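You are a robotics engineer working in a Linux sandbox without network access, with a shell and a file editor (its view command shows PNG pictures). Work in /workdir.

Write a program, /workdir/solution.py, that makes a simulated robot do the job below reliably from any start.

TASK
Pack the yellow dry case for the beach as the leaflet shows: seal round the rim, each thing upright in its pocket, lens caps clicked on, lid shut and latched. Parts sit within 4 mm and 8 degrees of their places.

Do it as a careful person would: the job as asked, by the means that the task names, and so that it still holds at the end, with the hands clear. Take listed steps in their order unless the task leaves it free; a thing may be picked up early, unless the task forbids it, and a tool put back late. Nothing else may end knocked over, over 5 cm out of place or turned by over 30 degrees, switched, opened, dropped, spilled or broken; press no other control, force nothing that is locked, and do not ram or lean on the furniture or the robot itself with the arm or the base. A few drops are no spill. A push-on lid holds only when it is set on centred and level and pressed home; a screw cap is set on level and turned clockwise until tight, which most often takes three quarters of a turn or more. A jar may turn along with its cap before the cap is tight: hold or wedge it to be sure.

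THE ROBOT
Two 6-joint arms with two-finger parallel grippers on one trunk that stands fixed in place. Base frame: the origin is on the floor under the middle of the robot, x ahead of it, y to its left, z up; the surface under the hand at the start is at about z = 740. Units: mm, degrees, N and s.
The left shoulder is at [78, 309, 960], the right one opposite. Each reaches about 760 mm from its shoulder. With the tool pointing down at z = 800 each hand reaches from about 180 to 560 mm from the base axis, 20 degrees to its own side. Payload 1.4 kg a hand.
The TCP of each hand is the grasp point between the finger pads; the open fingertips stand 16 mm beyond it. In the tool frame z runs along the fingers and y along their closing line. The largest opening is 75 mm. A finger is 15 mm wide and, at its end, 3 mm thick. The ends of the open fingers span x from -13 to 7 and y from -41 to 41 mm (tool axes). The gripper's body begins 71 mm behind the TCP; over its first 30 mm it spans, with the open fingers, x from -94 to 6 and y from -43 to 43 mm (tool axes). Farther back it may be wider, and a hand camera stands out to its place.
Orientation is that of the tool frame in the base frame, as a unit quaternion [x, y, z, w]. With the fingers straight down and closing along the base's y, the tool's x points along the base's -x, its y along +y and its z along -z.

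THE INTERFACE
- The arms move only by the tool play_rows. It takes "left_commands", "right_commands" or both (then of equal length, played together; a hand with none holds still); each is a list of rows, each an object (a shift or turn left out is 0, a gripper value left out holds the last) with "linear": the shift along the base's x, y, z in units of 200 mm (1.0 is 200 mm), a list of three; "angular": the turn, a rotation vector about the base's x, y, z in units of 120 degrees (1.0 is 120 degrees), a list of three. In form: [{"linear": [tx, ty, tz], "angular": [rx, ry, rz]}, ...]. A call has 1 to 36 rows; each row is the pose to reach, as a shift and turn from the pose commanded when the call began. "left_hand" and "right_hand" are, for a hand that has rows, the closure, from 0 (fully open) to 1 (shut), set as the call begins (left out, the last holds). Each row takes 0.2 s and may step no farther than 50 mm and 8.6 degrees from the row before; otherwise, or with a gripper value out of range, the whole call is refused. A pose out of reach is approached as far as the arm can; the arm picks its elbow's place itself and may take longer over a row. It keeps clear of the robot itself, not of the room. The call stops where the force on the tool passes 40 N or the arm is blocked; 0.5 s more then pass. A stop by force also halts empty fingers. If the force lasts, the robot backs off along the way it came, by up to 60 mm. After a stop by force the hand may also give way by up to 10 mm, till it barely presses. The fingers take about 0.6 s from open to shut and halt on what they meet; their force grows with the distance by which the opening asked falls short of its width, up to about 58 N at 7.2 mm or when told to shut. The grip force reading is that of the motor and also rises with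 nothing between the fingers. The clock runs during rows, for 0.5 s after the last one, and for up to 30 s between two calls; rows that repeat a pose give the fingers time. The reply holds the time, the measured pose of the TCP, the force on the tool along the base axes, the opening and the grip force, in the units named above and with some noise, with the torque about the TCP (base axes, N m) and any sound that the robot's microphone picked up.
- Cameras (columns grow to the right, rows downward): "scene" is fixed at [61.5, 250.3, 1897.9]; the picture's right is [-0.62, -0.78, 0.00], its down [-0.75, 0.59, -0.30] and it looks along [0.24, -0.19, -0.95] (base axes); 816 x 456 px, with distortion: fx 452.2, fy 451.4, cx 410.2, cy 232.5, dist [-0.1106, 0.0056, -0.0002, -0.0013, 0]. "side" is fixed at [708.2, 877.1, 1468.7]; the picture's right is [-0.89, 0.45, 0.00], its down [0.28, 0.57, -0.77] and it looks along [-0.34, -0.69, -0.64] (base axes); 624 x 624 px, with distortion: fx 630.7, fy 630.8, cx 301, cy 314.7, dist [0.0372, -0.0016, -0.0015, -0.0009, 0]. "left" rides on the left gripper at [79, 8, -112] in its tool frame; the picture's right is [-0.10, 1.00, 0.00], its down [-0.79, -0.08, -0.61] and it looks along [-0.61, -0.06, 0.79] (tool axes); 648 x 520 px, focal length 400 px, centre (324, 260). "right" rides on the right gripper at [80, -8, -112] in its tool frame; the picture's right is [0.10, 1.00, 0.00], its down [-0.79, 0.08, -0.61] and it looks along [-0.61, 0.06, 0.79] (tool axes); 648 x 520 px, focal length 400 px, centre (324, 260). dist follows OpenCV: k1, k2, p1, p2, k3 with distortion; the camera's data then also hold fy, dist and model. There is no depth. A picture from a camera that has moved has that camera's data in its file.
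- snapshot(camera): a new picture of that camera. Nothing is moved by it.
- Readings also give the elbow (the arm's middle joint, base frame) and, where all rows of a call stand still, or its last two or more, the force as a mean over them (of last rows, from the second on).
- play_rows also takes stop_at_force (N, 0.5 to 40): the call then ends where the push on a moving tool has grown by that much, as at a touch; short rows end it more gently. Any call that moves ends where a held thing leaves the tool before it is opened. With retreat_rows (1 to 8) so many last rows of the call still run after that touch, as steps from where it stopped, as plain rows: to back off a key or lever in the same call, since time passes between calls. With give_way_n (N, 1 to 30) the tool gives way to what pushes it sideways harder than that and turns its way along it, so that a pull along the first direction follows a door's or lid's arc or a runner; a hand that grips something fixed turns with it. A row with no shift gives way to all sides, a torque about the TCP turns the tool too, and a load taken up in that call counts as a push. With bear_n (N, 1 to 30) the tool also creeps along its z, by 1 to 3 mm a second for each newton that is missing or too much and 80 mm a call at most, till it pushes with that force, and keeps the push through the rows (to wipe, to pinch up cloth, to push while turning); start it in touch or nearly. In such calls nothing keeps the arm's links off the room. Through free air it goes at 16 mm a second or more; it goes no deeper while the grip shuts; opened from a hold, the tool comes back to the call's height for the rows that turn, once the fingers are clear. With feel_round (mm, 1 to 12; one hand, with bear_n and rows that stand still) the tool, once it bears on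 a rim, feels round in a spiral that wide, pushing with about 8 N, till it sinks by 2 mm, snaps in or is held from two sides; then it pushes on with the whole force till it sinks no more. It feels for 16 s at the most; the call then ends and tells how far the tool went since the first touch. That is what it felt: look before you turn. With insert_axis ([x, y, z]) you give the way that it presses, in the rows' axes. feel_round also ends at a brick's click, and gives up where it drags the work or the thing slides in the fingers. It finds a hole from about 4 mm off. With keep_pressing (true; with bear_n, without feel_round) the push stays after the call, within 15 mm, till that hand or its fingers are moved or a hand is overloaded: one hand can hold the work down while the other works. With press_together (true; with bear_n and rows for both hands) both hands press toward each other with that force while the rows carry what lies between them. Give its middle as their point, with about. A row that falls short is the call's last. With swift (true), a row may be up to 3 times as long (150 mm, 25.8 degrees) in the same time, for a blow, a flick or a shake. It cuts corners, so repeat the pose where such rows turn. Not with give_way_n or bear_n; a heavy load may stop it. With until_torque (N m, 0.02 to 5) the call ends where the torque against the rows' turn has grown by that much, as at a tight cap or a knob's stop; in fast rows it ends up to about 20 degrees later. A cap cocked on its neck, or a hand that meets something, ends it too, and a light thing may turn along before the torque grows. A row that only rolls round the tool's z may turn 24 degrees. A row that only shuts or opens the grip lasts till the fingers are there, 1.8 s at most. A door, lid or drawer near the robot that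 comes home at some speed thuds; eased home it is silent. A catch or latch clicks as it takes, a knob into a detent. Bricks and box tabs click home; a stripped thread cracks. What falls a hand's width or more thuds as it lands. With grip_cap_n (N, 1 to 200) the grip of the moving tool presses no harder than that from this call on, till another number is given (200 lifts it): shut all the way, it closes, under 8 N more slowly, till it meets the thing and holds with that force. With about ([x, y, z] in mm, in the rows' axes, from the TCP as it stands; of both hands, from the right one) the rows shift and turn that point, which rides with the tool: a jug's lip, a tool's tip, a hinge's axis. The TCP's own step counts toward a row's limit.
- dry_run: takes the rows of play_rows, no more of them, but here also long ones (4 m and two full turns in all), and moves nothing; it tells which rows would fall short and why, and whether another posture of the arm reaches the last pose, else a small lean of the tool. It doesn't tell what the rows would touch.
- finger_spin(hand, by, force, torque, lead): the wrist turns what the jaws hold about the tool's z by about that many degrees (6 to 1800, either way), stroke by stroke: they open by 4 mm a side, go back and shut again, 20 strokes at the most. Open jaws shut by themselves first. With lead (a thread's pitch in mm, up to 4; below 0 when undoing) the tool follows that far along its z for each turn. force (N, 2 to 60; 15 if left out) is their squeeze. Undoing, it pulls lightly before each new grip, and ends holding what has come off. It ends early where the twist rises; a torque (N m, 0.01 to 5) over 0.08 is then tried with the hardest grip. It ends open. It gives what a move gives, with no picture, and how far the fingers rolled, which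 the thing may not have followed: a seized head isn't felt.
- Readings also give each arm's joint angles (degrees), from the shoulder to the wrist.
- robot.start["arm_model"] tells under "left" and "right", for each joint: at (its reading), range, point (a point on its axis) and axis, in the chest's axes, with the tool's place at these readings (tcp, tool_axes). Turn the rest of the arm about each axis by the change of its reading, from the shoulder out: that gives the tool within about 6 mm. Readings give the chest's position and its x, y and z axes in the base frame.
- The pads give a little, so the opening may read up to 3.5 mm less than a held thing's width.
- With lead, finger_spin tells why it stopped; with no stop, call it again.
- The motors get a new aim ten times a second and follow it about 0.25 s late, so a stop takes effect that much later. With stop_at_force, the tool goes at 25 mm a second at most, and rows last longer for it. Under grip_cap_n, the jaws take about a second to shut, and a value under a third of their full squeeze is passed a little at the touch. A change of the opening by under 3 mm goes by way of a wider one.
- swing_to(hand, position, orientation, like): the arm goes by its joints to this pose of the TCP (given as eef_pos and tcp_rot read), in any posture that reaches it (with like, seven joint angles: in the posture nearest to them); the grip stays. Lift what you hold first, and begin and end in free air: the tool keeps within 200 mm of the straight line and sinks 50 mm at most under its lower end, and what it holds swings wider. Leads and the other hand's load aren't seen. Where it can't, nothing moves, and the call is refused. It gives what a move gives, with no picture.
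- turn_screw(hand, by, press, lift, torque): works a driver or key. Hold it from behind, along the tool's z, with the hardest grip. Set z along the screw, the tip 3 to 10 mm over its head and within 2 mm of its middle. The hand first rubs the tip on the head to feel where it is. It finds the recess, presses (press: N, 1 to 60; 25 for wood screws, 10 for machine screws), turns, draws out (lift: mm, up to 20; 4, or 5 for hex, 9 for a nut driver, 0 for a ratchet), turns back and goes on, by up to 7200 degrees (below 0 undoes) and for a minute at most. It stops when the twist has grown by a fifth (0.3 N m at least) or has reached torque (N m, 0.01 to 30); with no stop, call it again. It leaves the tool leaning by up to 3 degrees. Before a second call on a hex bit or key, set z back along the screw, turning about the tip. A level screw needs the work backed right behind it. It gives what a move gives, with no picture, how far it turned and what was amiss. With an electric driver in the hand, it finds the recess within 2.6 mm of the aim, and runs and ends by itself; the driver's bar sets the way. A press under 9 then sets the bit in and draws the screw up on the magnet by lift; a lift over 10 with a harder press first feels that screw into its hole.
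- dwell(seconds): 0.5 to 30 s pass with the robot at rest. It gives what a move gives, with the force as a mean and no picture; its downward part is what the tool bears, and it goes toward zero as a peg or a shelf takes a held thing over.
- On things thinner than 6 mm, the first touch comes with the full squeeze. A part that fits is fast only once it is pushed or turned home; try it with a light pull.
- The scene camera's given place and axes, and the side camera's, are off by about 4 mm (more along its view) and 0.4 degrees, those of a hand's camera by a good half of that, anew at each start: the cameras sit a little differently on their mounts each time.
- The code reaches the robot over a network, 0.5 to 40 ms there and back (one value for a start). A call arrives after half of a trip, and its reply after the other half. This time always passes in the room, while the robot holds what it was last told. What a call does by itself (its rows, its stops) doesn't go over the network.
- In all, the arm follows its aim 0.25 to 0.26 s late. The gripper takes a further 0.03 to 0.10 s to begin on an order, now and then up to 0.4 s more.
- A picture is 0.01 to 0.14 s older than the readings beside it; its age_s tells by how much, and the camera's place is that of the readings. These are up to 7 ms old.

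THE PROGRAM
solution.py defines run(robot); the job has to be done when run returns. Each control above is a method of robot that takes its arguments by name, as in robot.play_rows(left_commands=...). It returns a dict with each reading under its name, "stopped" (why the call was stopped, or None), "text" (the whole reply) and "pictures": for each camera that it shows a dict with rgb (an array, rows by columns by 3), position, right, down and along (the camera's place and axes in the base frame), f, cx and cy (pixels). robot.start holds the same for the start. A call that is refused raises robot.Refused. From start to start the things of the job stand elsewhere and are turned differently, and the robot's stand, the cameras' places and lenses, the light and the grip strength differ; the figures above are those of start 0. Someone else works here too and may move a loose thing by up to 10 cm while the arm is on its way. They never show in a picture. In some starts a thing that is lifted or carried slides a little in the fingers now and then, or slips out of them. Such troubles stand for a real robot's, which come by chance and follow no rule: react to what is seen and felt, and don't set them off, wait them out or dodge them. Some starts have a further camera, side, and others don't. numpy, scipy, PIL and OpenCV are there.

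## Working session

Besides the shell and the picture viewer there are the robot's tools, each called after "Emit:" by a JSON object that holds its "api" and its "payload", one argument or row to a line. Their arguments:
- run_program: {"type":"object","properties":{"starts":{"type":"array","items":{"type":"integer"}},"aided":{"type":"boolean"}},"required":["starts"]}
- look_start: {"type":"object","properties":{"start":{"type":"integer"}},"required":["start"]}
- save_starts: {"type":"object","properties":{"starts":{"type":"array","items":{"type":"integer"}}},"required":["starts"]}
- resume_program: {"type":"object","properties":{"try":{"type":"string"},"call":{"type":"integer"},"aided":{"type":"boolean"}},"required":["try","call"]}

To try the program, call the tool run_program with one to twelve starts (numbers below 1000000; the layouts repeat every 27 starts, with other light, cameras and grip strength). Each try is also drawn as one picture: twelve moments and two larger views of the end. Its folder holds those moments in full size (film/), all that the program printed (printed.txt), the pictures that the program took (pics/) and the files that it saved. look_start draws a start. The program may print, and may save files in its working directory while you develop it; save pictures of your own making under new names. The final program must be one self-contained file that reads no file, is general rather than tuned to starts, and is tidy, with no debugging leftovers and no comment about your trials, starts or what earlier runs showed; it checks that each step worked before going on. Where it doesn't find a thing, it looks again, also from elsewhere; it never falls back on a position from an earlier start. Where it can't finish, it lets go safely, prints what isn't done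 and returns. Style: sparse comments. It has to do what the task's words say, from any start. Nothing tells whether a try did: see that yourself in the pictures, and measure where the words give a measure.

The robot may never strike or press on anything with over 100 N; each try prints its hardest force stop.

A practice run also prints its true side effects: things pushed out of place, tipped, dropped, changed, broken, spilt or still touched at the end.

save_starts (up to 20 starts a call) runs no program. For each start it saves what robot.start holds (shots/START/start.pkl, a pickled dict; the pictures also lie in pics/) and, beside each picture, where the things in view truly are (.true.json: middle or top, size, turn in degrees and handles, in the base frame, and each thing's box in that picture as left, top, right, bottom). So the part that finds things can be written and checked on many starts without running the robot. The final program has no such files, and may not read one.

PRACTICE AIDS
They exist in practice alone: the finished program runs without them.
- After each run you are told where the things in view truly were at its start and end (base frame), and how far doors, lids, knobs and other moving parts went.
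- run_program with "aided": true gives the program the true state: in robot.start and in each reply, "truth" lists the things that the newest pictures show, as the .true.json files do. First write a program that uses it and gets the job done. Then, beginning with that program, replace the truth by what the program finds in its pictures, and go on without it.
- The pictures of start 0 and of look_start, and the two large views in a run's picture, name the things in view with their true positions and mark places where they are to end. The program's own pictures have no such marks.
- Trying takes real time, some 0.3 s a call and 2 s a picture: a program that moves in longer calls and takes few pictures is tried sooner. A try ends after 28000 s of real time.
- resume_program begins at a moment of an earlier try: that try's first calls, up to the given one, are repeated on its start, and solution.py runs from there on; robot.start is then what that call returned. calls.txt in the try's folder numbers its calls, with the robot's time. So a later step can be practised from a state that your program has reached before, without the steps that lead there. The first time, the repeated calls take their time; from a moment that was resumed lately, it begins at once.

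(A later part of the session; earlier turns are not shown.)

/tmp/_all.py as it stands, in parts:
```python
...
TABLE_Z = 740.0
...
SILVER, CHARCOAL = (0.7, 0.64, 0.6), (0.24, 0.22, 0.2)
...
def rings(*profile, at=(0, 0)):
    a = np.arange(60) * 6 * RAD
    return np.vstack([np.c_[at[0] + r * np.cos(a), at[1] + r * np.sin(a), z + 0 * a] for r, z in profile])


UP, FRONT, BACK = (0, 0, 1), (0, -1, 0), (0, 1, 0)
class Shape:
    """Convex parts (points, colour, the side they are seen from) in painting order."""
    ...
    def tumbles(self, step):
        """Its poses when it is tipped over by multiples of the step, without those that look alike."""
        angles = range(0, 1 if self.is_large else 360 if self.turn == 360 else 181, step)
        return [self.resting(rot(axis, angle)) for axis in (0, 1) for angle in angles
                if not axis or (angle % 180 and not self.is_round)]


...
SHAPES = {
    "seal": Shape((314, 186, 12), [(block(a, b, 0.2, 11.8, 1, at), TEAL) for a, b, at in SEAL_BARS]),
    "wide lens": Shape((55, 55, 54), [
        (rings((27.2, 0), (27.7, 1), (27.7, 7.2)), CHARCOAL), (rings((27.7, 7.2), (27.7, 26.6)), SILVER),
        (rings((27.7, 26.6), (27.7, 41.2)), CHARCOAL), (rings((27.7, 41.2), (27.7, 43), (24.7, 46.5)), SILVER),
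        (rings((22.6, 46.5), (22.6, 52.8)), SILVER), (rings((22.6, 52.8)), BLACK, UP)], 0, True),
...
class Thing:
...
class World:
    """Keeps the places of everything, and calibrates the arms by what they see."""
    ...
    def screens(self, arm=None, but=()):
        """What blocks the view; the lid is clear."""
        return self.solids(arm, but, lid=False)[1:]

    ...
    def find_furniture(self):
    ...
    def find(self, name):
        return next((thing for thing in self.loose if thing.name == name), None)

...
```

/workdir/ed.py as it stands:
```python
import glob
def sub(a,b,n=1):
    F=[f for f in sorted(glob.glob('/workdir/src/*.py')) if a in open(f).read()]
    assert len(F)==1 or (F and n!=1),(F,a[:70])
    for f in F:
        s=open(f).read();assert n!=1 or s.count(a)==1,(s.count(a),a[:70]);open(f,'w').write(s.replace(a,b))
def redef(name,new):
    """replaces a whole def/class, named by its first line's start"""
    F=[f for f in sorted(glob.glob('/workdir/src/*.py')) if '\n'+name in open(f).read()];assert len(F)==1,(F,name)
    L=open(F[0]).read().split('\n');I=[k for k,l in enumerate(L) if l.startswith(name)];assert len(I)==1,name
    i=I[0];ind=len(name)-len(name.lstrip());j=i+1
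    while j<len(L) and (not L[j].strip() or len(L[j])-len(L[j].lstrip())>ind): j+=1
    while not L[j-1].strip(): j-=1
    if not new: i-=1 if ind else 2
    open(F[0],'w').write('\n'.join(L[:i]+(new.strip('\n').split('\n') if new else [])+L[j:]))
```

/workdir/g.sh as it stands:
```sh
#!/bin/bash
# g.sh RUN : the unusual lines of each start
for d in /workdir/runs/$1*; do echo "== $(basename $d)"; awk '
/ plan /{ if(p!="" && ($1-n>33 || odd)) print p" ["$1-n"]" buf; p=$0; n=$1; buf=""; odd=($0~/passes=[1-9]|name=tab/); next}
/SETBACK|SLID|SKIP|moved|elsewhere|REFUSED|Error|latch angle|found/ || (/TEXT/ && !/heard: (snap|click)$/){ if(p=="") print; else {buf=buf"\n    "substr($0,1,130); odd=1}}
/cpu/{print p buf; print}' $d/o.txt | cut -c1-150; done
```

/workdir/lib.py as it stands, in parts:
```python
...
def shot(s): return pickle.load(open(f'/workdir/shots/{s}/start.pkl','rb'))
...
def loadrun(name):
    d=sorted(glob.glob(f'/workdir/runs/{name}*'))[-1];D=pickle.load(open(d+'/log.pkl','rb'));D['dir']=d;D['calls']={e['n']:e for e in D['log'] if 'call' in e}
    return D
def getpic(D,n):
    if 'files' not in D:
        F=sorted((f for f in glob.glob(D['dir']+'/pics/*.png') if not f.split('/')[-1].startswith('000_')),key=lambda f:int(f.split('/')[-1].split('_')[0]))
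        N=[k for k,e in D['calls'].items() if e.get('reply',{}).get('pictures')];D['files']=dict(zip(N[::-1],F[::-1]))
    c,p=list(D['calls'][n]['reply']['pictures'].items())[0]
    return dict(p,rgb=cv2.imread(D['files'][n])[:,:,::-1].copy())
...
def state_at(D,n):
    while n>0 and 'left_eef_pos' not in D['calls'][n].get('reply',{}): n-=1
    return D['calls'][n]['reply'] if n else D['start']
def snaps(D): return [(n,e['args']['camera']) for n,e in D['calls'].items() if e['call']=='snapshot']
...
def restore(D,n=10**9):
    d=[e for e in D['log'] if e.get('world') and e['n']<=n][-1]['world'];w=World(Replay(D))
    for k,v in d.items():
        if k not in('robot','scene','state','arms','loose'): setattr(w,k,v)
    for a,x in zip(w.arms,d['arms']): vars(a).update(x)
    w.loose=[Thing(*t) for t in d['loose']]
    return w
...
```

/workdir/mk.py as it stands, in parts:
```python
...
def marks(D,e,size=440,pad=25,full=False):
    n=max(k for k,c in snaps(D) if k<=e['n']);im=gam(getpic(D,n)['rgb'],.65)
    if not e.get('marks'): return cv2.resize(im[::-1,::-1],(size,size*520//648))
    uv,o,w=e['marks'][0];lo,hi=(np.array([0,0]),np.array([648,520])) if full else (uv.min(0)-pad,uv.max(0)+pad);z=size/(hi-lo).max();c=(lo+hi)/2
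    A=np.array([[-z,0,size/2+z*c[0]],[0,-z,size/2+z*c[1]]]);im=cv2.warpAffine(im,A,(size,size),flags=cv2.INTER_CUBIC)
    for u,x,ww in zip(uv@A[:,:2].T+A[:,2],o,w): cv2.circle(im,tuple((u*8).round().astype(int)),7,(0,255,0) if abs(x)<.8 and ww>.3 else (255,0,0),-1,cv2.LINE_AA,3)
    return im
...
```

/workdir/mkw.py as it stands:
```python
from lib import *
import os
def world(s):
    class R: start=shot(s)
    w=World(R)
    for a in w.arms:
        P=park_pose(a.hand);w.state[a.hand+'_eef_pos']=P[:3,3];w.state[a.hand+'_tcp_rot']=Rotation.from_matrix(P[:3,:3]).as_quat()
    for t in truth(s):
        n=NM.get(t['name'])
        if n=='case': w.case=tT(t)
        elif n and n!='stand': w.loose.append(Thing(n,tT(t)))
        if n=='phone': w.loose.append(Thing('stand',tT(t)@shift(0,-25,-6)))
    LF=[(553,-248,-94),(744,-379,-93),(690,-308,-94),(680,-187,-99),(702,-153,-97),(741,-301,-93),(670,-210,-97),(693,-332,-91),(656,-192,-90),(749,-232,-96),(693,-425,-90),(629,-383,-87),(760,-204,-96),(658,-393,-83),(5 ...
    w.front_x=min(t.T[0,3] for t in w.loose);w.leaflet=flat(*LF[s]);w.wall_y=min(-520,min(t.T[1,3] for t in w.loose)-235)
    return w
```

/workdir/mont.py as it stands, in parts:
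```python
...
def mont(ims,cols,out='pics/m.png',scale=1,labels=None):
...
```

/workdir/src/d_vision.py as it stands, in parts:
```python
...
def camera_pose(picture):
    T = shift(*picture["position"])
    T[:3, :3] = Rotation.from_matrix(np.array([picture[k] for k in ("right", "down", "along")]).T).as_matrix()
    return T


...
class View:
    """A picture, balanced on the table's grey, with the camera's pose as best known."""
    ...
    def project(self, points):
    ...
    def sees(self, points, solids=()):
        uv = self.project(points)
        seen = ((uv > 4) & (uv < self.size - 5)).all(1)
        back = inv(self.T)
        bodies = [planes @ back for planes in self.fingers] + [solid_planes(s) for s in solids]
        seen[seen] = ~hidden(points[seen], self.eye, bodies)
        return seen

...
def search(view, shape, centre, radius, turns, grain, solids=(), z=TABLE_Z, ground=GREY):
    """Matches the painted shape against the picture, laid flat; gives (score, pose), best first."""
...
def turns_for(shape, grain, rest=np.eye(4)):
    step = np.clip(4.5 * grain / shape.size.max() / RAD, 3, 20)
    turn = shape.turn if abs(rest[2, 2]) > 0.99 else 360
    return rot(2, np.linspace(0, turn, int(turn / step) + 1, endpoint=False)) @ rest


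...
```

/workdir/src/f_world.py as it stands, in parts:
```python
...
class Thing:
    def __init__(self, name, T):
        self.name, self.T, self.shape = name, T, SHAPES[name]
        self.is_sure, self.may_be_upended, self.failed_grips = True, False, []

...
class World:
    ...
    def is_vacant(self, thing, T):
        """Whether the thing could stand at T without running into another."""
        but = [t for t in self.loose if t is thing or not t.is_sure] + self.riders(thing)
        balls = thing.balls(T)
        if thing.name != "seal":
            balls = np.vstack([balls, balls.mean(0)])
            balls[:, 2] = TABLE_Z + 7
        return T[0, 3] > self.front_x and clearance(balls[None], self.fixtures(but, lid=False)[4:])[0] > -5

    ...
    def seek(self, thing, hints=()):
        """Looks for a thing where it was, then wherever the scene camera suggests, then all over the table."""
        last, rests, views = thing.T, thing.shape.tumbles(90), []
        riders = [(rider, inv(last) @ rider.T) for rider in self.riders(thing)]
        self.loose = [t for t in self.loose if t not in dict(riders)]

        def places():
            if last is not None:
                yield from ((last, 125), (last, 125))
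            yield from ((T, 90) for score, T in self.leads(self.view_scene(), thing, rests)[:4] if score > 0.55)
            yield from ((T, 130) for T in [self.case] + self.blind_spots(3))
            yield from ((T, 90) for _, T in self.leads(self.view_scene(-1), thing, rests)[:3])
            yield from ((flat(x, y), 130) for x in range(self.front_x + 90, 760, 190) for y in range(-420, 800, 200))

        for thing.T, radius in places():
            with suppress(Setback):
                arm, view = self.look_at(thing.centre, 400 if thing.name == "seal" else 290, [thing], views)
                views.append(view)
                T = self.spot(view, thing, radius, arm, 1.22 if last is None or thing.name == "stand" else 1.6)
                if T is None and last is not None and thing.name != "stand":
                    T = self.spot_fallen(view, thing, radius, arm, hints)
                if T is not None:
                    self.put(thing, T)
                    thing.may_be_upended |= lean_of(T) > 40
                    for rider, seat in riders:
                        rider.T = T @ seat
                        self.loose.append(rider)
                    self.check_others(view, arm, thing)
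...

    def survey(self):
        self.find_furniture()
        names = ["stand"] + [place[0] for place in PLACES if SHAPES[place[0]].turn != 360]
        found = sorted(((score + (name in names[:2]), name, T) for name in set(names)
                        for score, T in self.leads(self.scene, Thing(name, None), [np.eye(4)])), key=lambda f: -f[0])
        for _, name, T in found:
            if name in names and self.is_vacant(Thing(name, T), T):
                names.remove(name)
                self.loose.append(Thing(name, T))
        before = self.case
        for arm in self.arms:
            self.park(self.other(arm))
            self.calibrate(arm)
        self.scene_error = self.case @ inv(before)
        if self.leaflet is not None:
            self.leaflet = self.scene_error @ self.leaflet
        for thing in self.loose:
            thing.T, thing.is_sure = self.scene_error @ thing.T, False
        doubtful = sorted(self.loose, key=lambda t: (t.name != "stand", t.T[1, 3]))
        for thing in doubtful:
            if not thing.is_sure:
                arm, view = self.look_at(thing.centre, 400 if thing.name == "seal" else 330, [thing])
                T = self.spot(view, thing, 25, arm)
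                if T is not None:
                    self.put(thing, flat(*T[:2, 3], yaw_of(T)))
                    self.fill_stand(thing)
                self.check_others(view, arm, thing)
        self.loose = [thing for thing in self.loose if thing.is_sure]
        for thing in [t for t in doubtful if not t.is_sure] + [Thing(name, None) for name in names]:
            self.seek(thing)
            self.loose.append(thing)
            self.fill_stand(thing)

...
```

Emit:
{"api": "run_program", "payload": {
  "starts": [2,19],
  "aided": true
}}

```text
start 2: the program ran to its end; ended at 928 s after 471 calls; force stops 0; side effects: none; picture: runs/023_start2/film.png
truly, at the start (base frame, mm): dry case middle [467.0, 100.0, 766.0], turned -90.0 degrees; wide lens middle [402.0, 665.0, 767.0], turned -75.0 degrees; macro lens middle [609.0, 536.0, 771.0], turned 83.0 degrees; spare phone middle [573.0, -228.0, 779.0], turned -94.0 degrees; camera card middle [526.0, -185.0, 762.0], turned -94.0 degrees; camera card middle [520.0, -265.0, 762.0], turned -94.0 degrees; orange power bank middle [390.0, -133.0, 769.0], turned -49.0 degrees; spare battery middle [358.0, -385.0, 766.0], turned 20.0 degrees; spare battery middle [644.0, -166.0, 766.0], turned 104.0 degrees; spare battery middle [345.0, -212.0, 766.0], turned -91.0 degrees; pocket card reader middle [529.0, -108.0, 763.0], turned -130.0 degrees; silica gel canister middle [308.0, -136.0, 763.0], turned 105.0 degrees; case seal middle [687.0, 349.0, 746.0], turned -1.0 degrees; large lens cap middle [442.0, 419.0, 746.0], turned -90.0 degrees; small lens cap middle [360.0, 558.0, 746.0], turned 71.0 degrees; left dry case latch middle [342.0, 168.0, 769.0], turned to 65.0 degrees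 (shut 0.0, open 65.0)
truly, at the end (base frame, mm): dry case middle [467.0, 100.0, 766.0], turned -90.0 degrees; wide lens middle [506.0, 184.0, 779.0], turned -137.0 degrees; macro lens middle [427.0, 185.0, 783.0], turned -23.0 degrees; spare phone middle [524.0, 63.0, 785.0], turned -90.0 degrees; camera card middle [444.0, 3.0, 779.0], turned -90.0 degrees; camera card middle [412.0, 2.0, 779.0], turned -90.0 degrees; orange power bank middle [480.0, 84.0, 781.0], turned -90.0 degrees; spare battery middle [424.0, 128.0, 778.0], turned 91.0 degrees; spare battery middle [425.0, 69.0, 778.0], turned 90.0 degrees; spare battery middle [424.0, 97.0, 778.0], turned -90.0 degrees; pocket card reader middle [425.0, 39.0, 775.0], turned -90.0 degrees; silica gel canister middle [479.0, 3.0, 775.0], turned 29.0 degrees; case seal middle [468.0, 101.0, 782.0], turned -90.0 degrees; large lens cap middle [506.0, 184.0, 806.0], turned 73.0 degrees; small lens cap middle [427.0, 185.0, 814.0], turned 161.0 degrees; left dry case latch middle [363.0, 169.0, 787.0], turned to 0.0 degrees (shut 0.0, open 65.0)
truly, parts that move: left dry case latch turns from 0 (shut) to 65 (open) degrees: 65 at the start, -0 to 65 on the way, 0 at the end; dry case lid turns from 0 (shut) to 122 (open) degrees: 122 at the start, -0 to 122 on the way, -0 at the end; right dry case latch turns from 0 (shut) to 65 (open) degrees: 65 at the start, 0 to 65 on the way, 0 at the end
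done

start 19: the program ran to its end; ended at 534 s after 190 calls; force stops 0; side effects: none; picture: runs/023_start19/film.png
truly, at the start (base frame, mm): dry case middle [454.0, 207.0, 766.0], turned -59.0 degrees; wide lens middle [163.0, 731.0, 767.0], turned 173.0 degrees; macro lens middle [243.0, 617.0, 771.0], turned -176.0 degrees; spare phone middle [522.0, -105.0, 779.0], turned -93.0 degrees; camera card middle [474.0, -62.0, 762.0], turned -93.0 degrees; orange power bank middle [358.0, -143.0, 769.0], turned -136.0 degrees; spare battery middle [312.0, -67.0, 766.0], turned -179.0 degrees; spare battery middle [191.0, 1.0, 766.0], turned -148.0 degrees; spare battery middle [249.0, 108.0, 766.0], turned -79.0 degrees; pocket card reader middle [262.0, 42.0, 763.0], turned -26.0 degrees; silica gel canister middle [184.0, 70.0, 763.0], turned -7.0 degrees; case seal middle [542.0, 554.0, 746.0], turned 16.0 degrees; large lens cap middle [232.0, 433.0, 746.0], turned -88.0 degrees; small lens cap middle [248.0, 237.0, 746.0], turned 166.0 degrees; left dry case latch middle [311.0, 202.0, 769.0], turned to 65.0 degrees (shut 0.0, open 65.0); right dry case latch middle [381.0, 85.0, 769.0], turned to 65.0 degrees (shut 0.0, open 65.0)
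truly, at the end (base frame, mm): dry case middle [454.0, 207.0, 766.0], turned -60.0 degrees; wide lens middle [163.0, 731.0, 767.0], turned 173.0 degrees; macro lens middle [243.0, 617.0, 771.0], turned -176.0 degrees; spare phone middle [522.0, -105.0, 779.0], turned -93.0 degrees; camera card middle [474.0, -62.0, 762.0], turned -93.0 degrees; camera card middle [470.0, -142.0, 762.0], turned -93.0 degrees; orange power bank middle [358.0, -143.0, 769.0], turned -136.0 degrees; spare battery middle [312.0, -67.0, 766.0], turned -179.0 degrees; spare battery middle [191.0, 1.0, 766.0], turned -148.0 degrees; spare battery middle [249.0, 108.0, 766.0], turned -79.0 degrees; pocket card reader middle [262.0, 42.0, 763.0], turned -26.0 degrees; silica gel canister middle [184.0, 70.0, 763.0], turned -7.0 degrees; case seal middle [455.0, 208.0, 782.0], turned -60.0 degrees; large lens cap middle [232.0, 433.0, 746.0], turned -88.0 degrees; small lens cap middle [248.0, 237.0, 746.0], turned 166.0 degrees; left dry case latch middle [312.0, 202.0, 769.0], turned to 65.0 degrees (shut 0.0, open 65.0)
truly, parts that move: left dry case latch turns from 0 (shut) to 65 (open) degrees: 65 at the start, 65 to 65 on the way, 65 at the end; right dry case latch turns from 0 (shut) to 65 (open) degrees: 65 at the start, 65 to 65 on the way, 65 at the end; dry case lid turns from 0 (shut) to 122 (open) degrees: 122 at the start, 90.3 to 122 on the way, 122 at the end
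SKIP no hand can bring the wide lens to its place
```

```bash
cd /workdir; ./g.sh 023 | head -70
```

```text
== 023_start19
105 plan name=wide lens hand=left cost=9.2 passes=2 tilt=0 [32]
137 plan name=wide lens hand=left cost=1.5 passes=0 tilt=5 [37]
174 plan name=wide lens hand=right cost=6.3 passes=1 tilt=105 [2]
    176 elsewhere d=[-7.8 5. 1.4 0.3 -3.3 0. ] room=-4.3 slack=25.9
176 plan name=lid hand=left end=88 yaw=90 tilts=[45. 37.5]
    189 SKIP why=no hand can bring the wide lens to its place
190 cpu 150
== 023_start2
115 plan name=large cap hand=left cost=0.8 passes=0 tilt=5 [29]
    139 TEXT the left tool went since the first touch: [-1.5, -0.5, -0.6] | heard: snap | stopped in row 3 (left hand): it sank and be
144 plan name=small cap hand=left cost=0.8 passes=0 tilt=5 [45]
    166 TEXT the left tool went since the first touch: [0.9, 0.1, -0.4]
    182 TEXT the left tool went since the first touch: [1.1, 1.4, -5.1] | stopped in row 3 (left hand): it sank and bears again, or is
387 plan name=card hand=right cost=0.2 passes=0 tilt=5 [31]
    410 TEXT the right tool went since the first touch: [0.4, -0.2, 0.1]
418 plan name=lid hand=left end=0 yaw=90 tilts=[62.5 40. ] [19]
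    432 TEXT heard: thud
453 plan name=latch hand=left end=0 yaw=90 tilts=[17.5 35. ]
471 cpu 54
```

```bash
cd /workdir && grep -E "wide lens|plan|guess|fallen" runs/023_start19/o.txt | cut -c1-190 | head -50; python3 - <<'EOF'
from mk import *
D=loadrun('023_start19')
E=[e for e in D['log'] if e.get('name')=='wide lens' and 'T' in e and e['tag'] in('spot','fallen')]
for e in E: print(e['n'],e['tag'],e['T'][:3,3].round(),end=' | ')
E=[e for e in E if e['tag']=='fallen' or e['merit']>1.22][:5]
mont([marks(D,e,440,full=True) for e in E]+[cv2.resize(gam(getpic(D,snaps(D)[0][0])['rgb'])[:,:456],(440,440))],3,labels=[e['n'] for e in E]+['s'])
EOF
```

```text
33 spot name=wide lens radius=25 merit=0.89 q=0.38/99
41 spot name=wide lens radius=125 merit=1.01 q=0.28/106
41 guess name=wide lens scores=[80.8 79. 74.2 71.9 70.9 69.9 67.8 66.1 64.7 64.4] merits=[116.8 112.2] q=0.36/75
43 fallen name=wide lens merits=[150.1 146.7] at=[385.3 98.4 782. ] up=[-0.2 0.1 1. ] bedded=False q=0.33/167
45 spot name=wide lens radius=125 merit=0.74 q=0.17/77
45 guess name=wide lens scores=[83.8 81.9 69.5 66.9 66.2 65.6 65.2 62.4 60.6 59.7] merits=[115.5 114.7] q=0.32/159
47 fallen name=wide lens merits=[165.5 152.6] at=[243.5 242.4 727.4] up=[-0.1 0.1 1. ] bedded=False q=0.50/81
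51 spot name=wide lens radius=90 merit=0.72 q=0.30/146
51 guess name=wide lens scores=[62.2 58.2 51.9 51. 48.5 48.2 46.9 46.9 46.8 46.8] merits=[]
53 spot name=wide lens radius=90 merit=0
53 guess name=wide lens scores=[72.1 71.7 67.6 66.2 63.8 63.2 62.4 61.3 61. 60.3] merits=[116.2] q=0.45/57
55 fallen name=wide lens merits=[151.9] at=[176.7 48.2 789.9] up=[0. 1. -0.] bedded=False q=0.36/100
58 spot name=wide lens radius=90 merit=1.02 q=0.38/127
58 guess name=wide lens scores=[76.6 73.9 69.3 69.1 66.8 65.6 65.5 65.5 65. 64.7] merits=[125.2 118.3] q=0.49/102
60 fallen name=wide lens merits=[175. 171.7] at=[783.8 -466.3 773.8] up=[-0. 1. 0.1] bedded=False q=0.50/110
63 spot name=wide lens radius=90 merit=0.91 q=0.28/183
63 guess name=wide lens scores=[71.3 71. 70.9 69. 67.2 65.9 65.3 65.1 65.1 63.3] merits=[]
65 spot name=wide lens radius=130 merit=0.9 q=0.25/70
65 guess name=wide lens scores=[70. 66.3 65.5 61.2 59.2 55.6 54.8 51.8 51.5 51. ] merits=[]
68 spot name=wide lens radius=130 merit=0
68 guess name=wide lens scores=[81. 77.9 75.6 74.6 74.2 73.5 73.2 73.1 72.6 72.3] merits=[114.4 110.6 110.6] q=0.40/70
70 fallen name=wide lens merits=[153.3 143.9 146.8] at=[545.5 -83.5 789.2] up=[-0.1 0.9 -0.5] bedded=False q=0.39/108
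73 spot name=wide lens radius=130 merit=0.74 q=0.24/87
73 guess name=wide lens scores=[80.8 76.3 69.9 68.7 67.5 65.5 63.1 61.2 60.9 60.6] merits=[139.7 120.6] q=0.59/59
75 fallen name=wide lens merits=[193.5 157.7] at=[242.9 241. 733.4] up=[-0.1 0. 1. ] bedded=False q=0.54/80
75 plan name=seal hand=left cost=0.9 passes=0 tilt=5
105 plan name=wide lens hand=left cost=9.2 passes=2 tilt=0
107 spot name=wide lens radius=0 merit=0.93 q=0.38/154
109 spot name=wide lens radius=125 merit=0.9 q=0.40/86
109 guess name=wide lens scores=[77.5 68.2 66. 64.6 64.3 64.1 64. 63.7 63.3 61.8 70. ] merits=[144.7 138.1] q=0.67/99
111 fallen name=wide lens merits=[174.4 166.8] at=[247.9 236.3 730.1] up=[0. -0.2 1. ] bedded=False q=0.30/148
113 spot name=wide lens radius=125 merit=0
113 guess name=wide lens scores=[82. 78.4 70.2 64.4 64.2 61.2 60.7 59.4 59.3 58.1 70. ] merits=[124.2 121.8 111.3] q=0.42/95
115 fallen name=wide lens merits=[175.2 159.7 163.2] at=[242.8 238.9 733.2] up=[-0.1 -0. 1. ] bedded=False q=0.51/78
119 spot name=wide lens radius=90 merit=1.01 q=0.31/107
119 guess name=wide lens scores=[75.5 70. 69.7 65.7 65.2 64.3 64.2 63.3 61.8 61.4 70. ] merits=[111.7] q=0.42/52
121 fallen name=wide lens merits=[154.1] at=[247.6 240.9 735.3] up=[-0. 0.2 1. ] bedded=False q=0.42/132
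123 spot name=wide lens radius=90 merit=0.9 q=0.25/131
123 guess name=wide lens scores=[73.6 71.7 70.9 68.5 68.2 67.1 66.2 65.4 63.4 62.6 70. ] merits=[115.1 112.4] q=0.45/72
125 fallen name=wide lens merits=[158.3 158.9] at=[320. 200.5 776. ] up=[-0. 1. -0.2] bedded=False q=0.47/94
127 spot name=wide lens radius=90 merit=0.85 q=0.26/131
127 guess name=wide lens scores=[75.3 69.5 69.5 63.7 62.3 57.9 57.2 56.3 54.8 53.3 70. ] merits=[114.7] q=0.39/131
129 fallen name=wide lens merits=[162.7] at=[246.5 247. 740.4] up=[-0. 0.2 1. ] bedded=False q=0.48/108
131 spot name=wide lens radius=90 merit=0.82 q=0.20/86
131 guess name=wide lens scores=[75.1 74.4 69.8 68.5 66.9 66.5 66.2 65.7 65.5 65.4 70. ] merits=[]
133 spot name=wide lens radius=130 merit=0
133 guess name=wide lens scores=[62.2 61.6 61.1 60.8 59.5 57.4 56.1 49.2 47. 46.8 70. ] merits=[]
135 spot name=wide lens radius=130 merit=0.81 q=0.34/66
135 guess name=wide lens scores=[69.8 68.5 65.1 62.4 61.5 59.8 59.6 59.6 58.3 57.9 70. ] merits=[118.2] q=0.48/50
137 fallen name=wide lens merits=[186.] at=[245.5 239.4 737.2] up=[-0.1 -0. 1. ] bedded=False q=0.68/103
33 spot [308. 210. 740.] | 41 spot [380.  94. 740.] | 43 fallen [391. 100. 756.] | 45 spot [235. 141. 740.] | 47 fallen [242. 244. 700.] | 51 spot [389.  79. 741.] | 55 fallen [204.  51. 790.] | 58 spot [ 780. -465.  740.] | 60 fallen [ 785. -439.  771.] | 63 spot [249. 150. 740.] | 65 spot [388. 100. 739.] | 70 fallen [522. -82. 803.] | 73 spot [236.  66. 739.] | 75 fallen [241. 242. 706.] | 107 spot [245. 247. 706.] | 109 spot [320. 209. 741.] | 111 fallen [249. 230. 704.] | 115 fallen [240. 239. 706.] | 119 spot [394.  88. 740.] | 121 fallen [247. 246. 709.] | 123 spot [272. 138. 741.] | 125 fallen [333. 177. 780.] | 127 spot [249. 152. 740.] | 129 fallen [246.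 251. 714.] | 131 spot [171.  40. 740.] | 135 spot [225.  32. 742.] | 137 fallen [244. 238. 710.] | 139 spot [240. 232. 708.] | 141 spot [320. 209. 740.] | 143 fallen [250. 234. 714.] | 145 spot [212. 120. 740.] | 147 fallen [237. 230. 713.] | 151 spot [395.  89. 740.] | 153 fallen [245. 241. 712.] | 155 spot [319. 215. 740.] | 157 fallen [240. 232. 705.] | 159 spot [254. 154. 739.] | 161 fallen [245. 251. 707.] | 164 spot [ 725. -464.  740.] | 166 fallen [ 787. -443.  770.] | 169 spot [323.  91. 740.] | 174 fallen [ 559. -142.  789.] | 176 spot [ 551. -137.  790.] | 
```

View /workdir/pics/m.png

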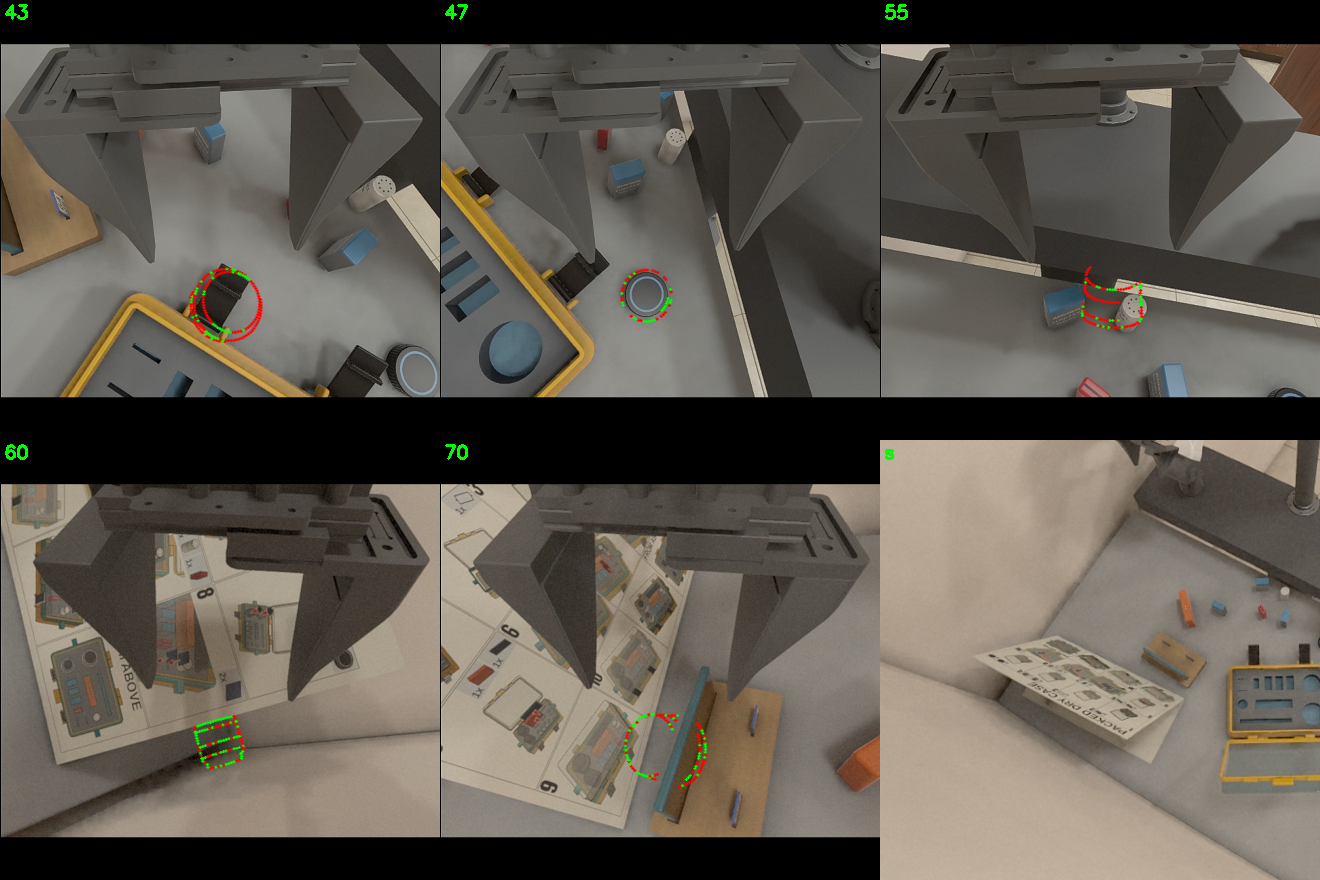

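```bash
cd /workdir && python3 - <<'EOF'
from mk import *
D=loadrun('023_start19');w=restore(D,80);n=snaps(D)[0][0];p=getpic(D,n);w.state.update(state_at(D,n));v=View(p,camera_pose(p));print(w.front_x)
sh=SHAPES['wide lens']
print([(round(s,2),T[:2,3].round()) for s,T in search(v,sh,np.array([163,731.]),30,turns_for(sh,3.2),3.2,w.screens())])
u=v.project([[163,731,760]])[0].astype(int);print(u)
mont([gam(p['rgb'])[max(u[1]-110,0):u[1]+110,u[0]-150:u[0]+150]],1,scale=2.5)
EOF
```

```text
150
[(0.63, array([192., 712.])), (0.61, array([160., 737.]))]
[641 270]
```

View /workdir/pics/m.png

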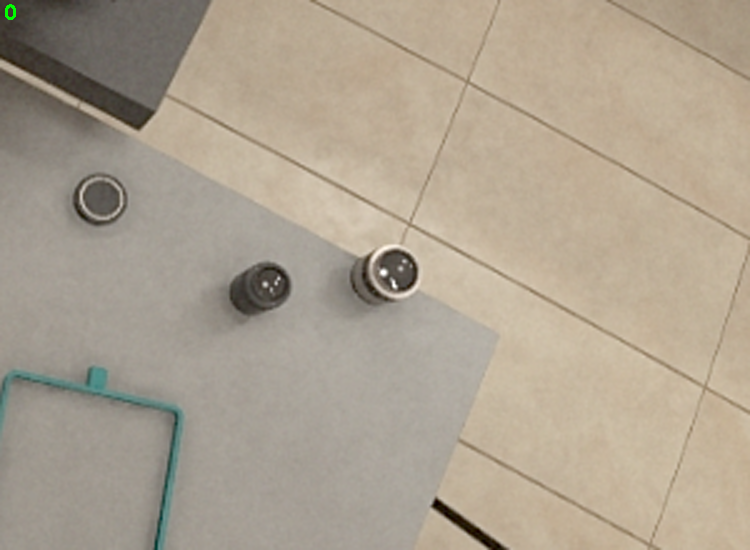

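```bash
cd /workdir && python3 - <<'EOF'
from ed import *
sub('''    def survey(self):
        self.find_furniture()
        names =''','''    def place_roughly(self):
        """Shares out the scene picture's best matches among the things; gives those that got none."""
        names =''')
sub('''                self.loose.append(Thing(name, T))
        before = self.case
''','''                self.loose.append(Thing(name, T))
        return [Thing(name, None) for name in names]

    def survey(self):
        self.find_furniture()
        unplaced, before = self.place_roughly(), self.case
''')
sub('''        for thing in [t for t in doubtful if not t.is_sure] + [Thing(name, None) for name in names]:''','''        for thing in [t for t in doubtful if not t.is_sure] + unplaced:''')
sub('''            balls = np.vstack([balls, balls.mean(0)])
            balls[:, 2] = TABLE_Z + 7
''','''            plan = np.vstack([balls, balls.mean(0)]) * (1, 1, 0, 0)
            balls = np.vstack([plan + (0, 0, TABLE_Z + z, 0) for z in (7, min(thing.shape.height, 35))])
''')
sub('self.is_sure, self.may_be_upended, self.failed_grips = True, False, []','self.is_sure, self.may_be_upended, self.failed_grips = T is not None, False, []')
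sub('''        last, rests, views = thing.T, thing.shape.tumbles(90), []
''','''        last, views, stands = thing.T, [], thing.name == "stand" or not thing.is_sure
        rests = thing.shape.tumbles(360 if stands else 90)
''')
sub('''1.22 if last is None or thing.name == "stand" else 1.6)
                if T is None and last is not None and thing.name != "stand":''','''1.3 if stands else 1.6)
                if T is None and not stands:''')
EOF
cat > sv.py <<'EOF'
from mkw import *
def case(s):
    class R: start=shot(s)
    w=World(R);p=R.start['pictures']['scene'];w.scene=View(p,camera_pose(p));w.view_scene=lambda *a:w.scene;w.find_furniture();return w
if __name__=='__main__':
  for s in sorted(map(int,os.listdir('shots')))[int(sys.argv[1])::2]:
    w=case(s);w.place_roughly();out=[]
    for t in world(s%27).loose:
        if t.name in('phone','card'): continue
        if not any(u.name==t.name and norm(u.centre-t.centre)<22 for u in w.loose):
            vis=w.scene.sees(t.balls(t.T)[:,:3]+UP,w.screens(but=w.loose)).mean()
            sc=search(w.scene,t.shape,t.T[:2,3],12,turns_for(t.shape,3.2),3.2,w.screens(but=w.loose))
            if vis>.5: out.append(f"{t.name} vis{vis:.1f} sc{sc[0][0] if sc else 0:.2f} as {[u.name for u in w.loose if norm(u.centre-t.centre)<30]}")
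    if out: print(s,out,flush=True)
EOF
ls shots | wc -l; python3 - <<'EOF'
from mkw import *
V=[]
for s in sorted(map(int,os.listdir('shots'))):
    class R: start=shot(s)
    w=World(R);p=R.start['pictures']['scene'];v=View(p,camera_pose(p));t=world(s%27).find('wide lens')
    if t and v.sees(t.balls(t.T)[:,:3]+UP,w.screens()).all(): V.append((v,t))
P=SHAPES['wide lens'].parts
for c1,rb in itertools.product((0.7,1.0,1.3,1.5),(22.6,21,19)):
    c=np.array([1,.92,.85])*c1
    sh=Shape((55,55,54),[*P[:3],(P[3][0],SILVER),(rings((27.7,43),(24.7,46.5)),c),(P[4][0],c),(rings((rb,52.8)),(.3,.28,.26),UP)],0)
    sc=np.array([(search(v,sh,t.T[:2,3],12,turns_for(sh,3.2),3.2)+[(0,)])[0][0] for v,t in V]);print(c1,rb,len(sc),sc.mean().round(2),np.sort(sc)[:4])
EOF
```

```text
27
0.7 22.6 18 0.77 [0.5  0.6  0.7  0.71]
0.7 21 18 0.78 [0.52 0.61 0.71 0.73]
0.7 19 18 0.77 [0.53 0.61 0.71 0.73]
1.0 22.6 18 0.8 [0.59 0.63 0.72 0.74]
1.0 21 18 0.81 [0.63 0.65 0.74 0.75]
1.0 19 18 0.79 [0.63 0.64 0.72 0.73]
1.3 22.6 18 0.81 [0.65 0.68 0.71 0.77]
1.3 21 18 0.81 [0.66 0.71 0.72 0.77]
1.3 19 18 0.76 [0.63 0.68 0.7  0.72]
1.5 22.6 18 0.8 [0.65 0.68 0.73 0.76]
1.5 21 18 0.78 [0.65 0.68 0.76 0.77]
1.5 19 18 0.71 [0.62 0.64 0.69 0.7 ]
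```

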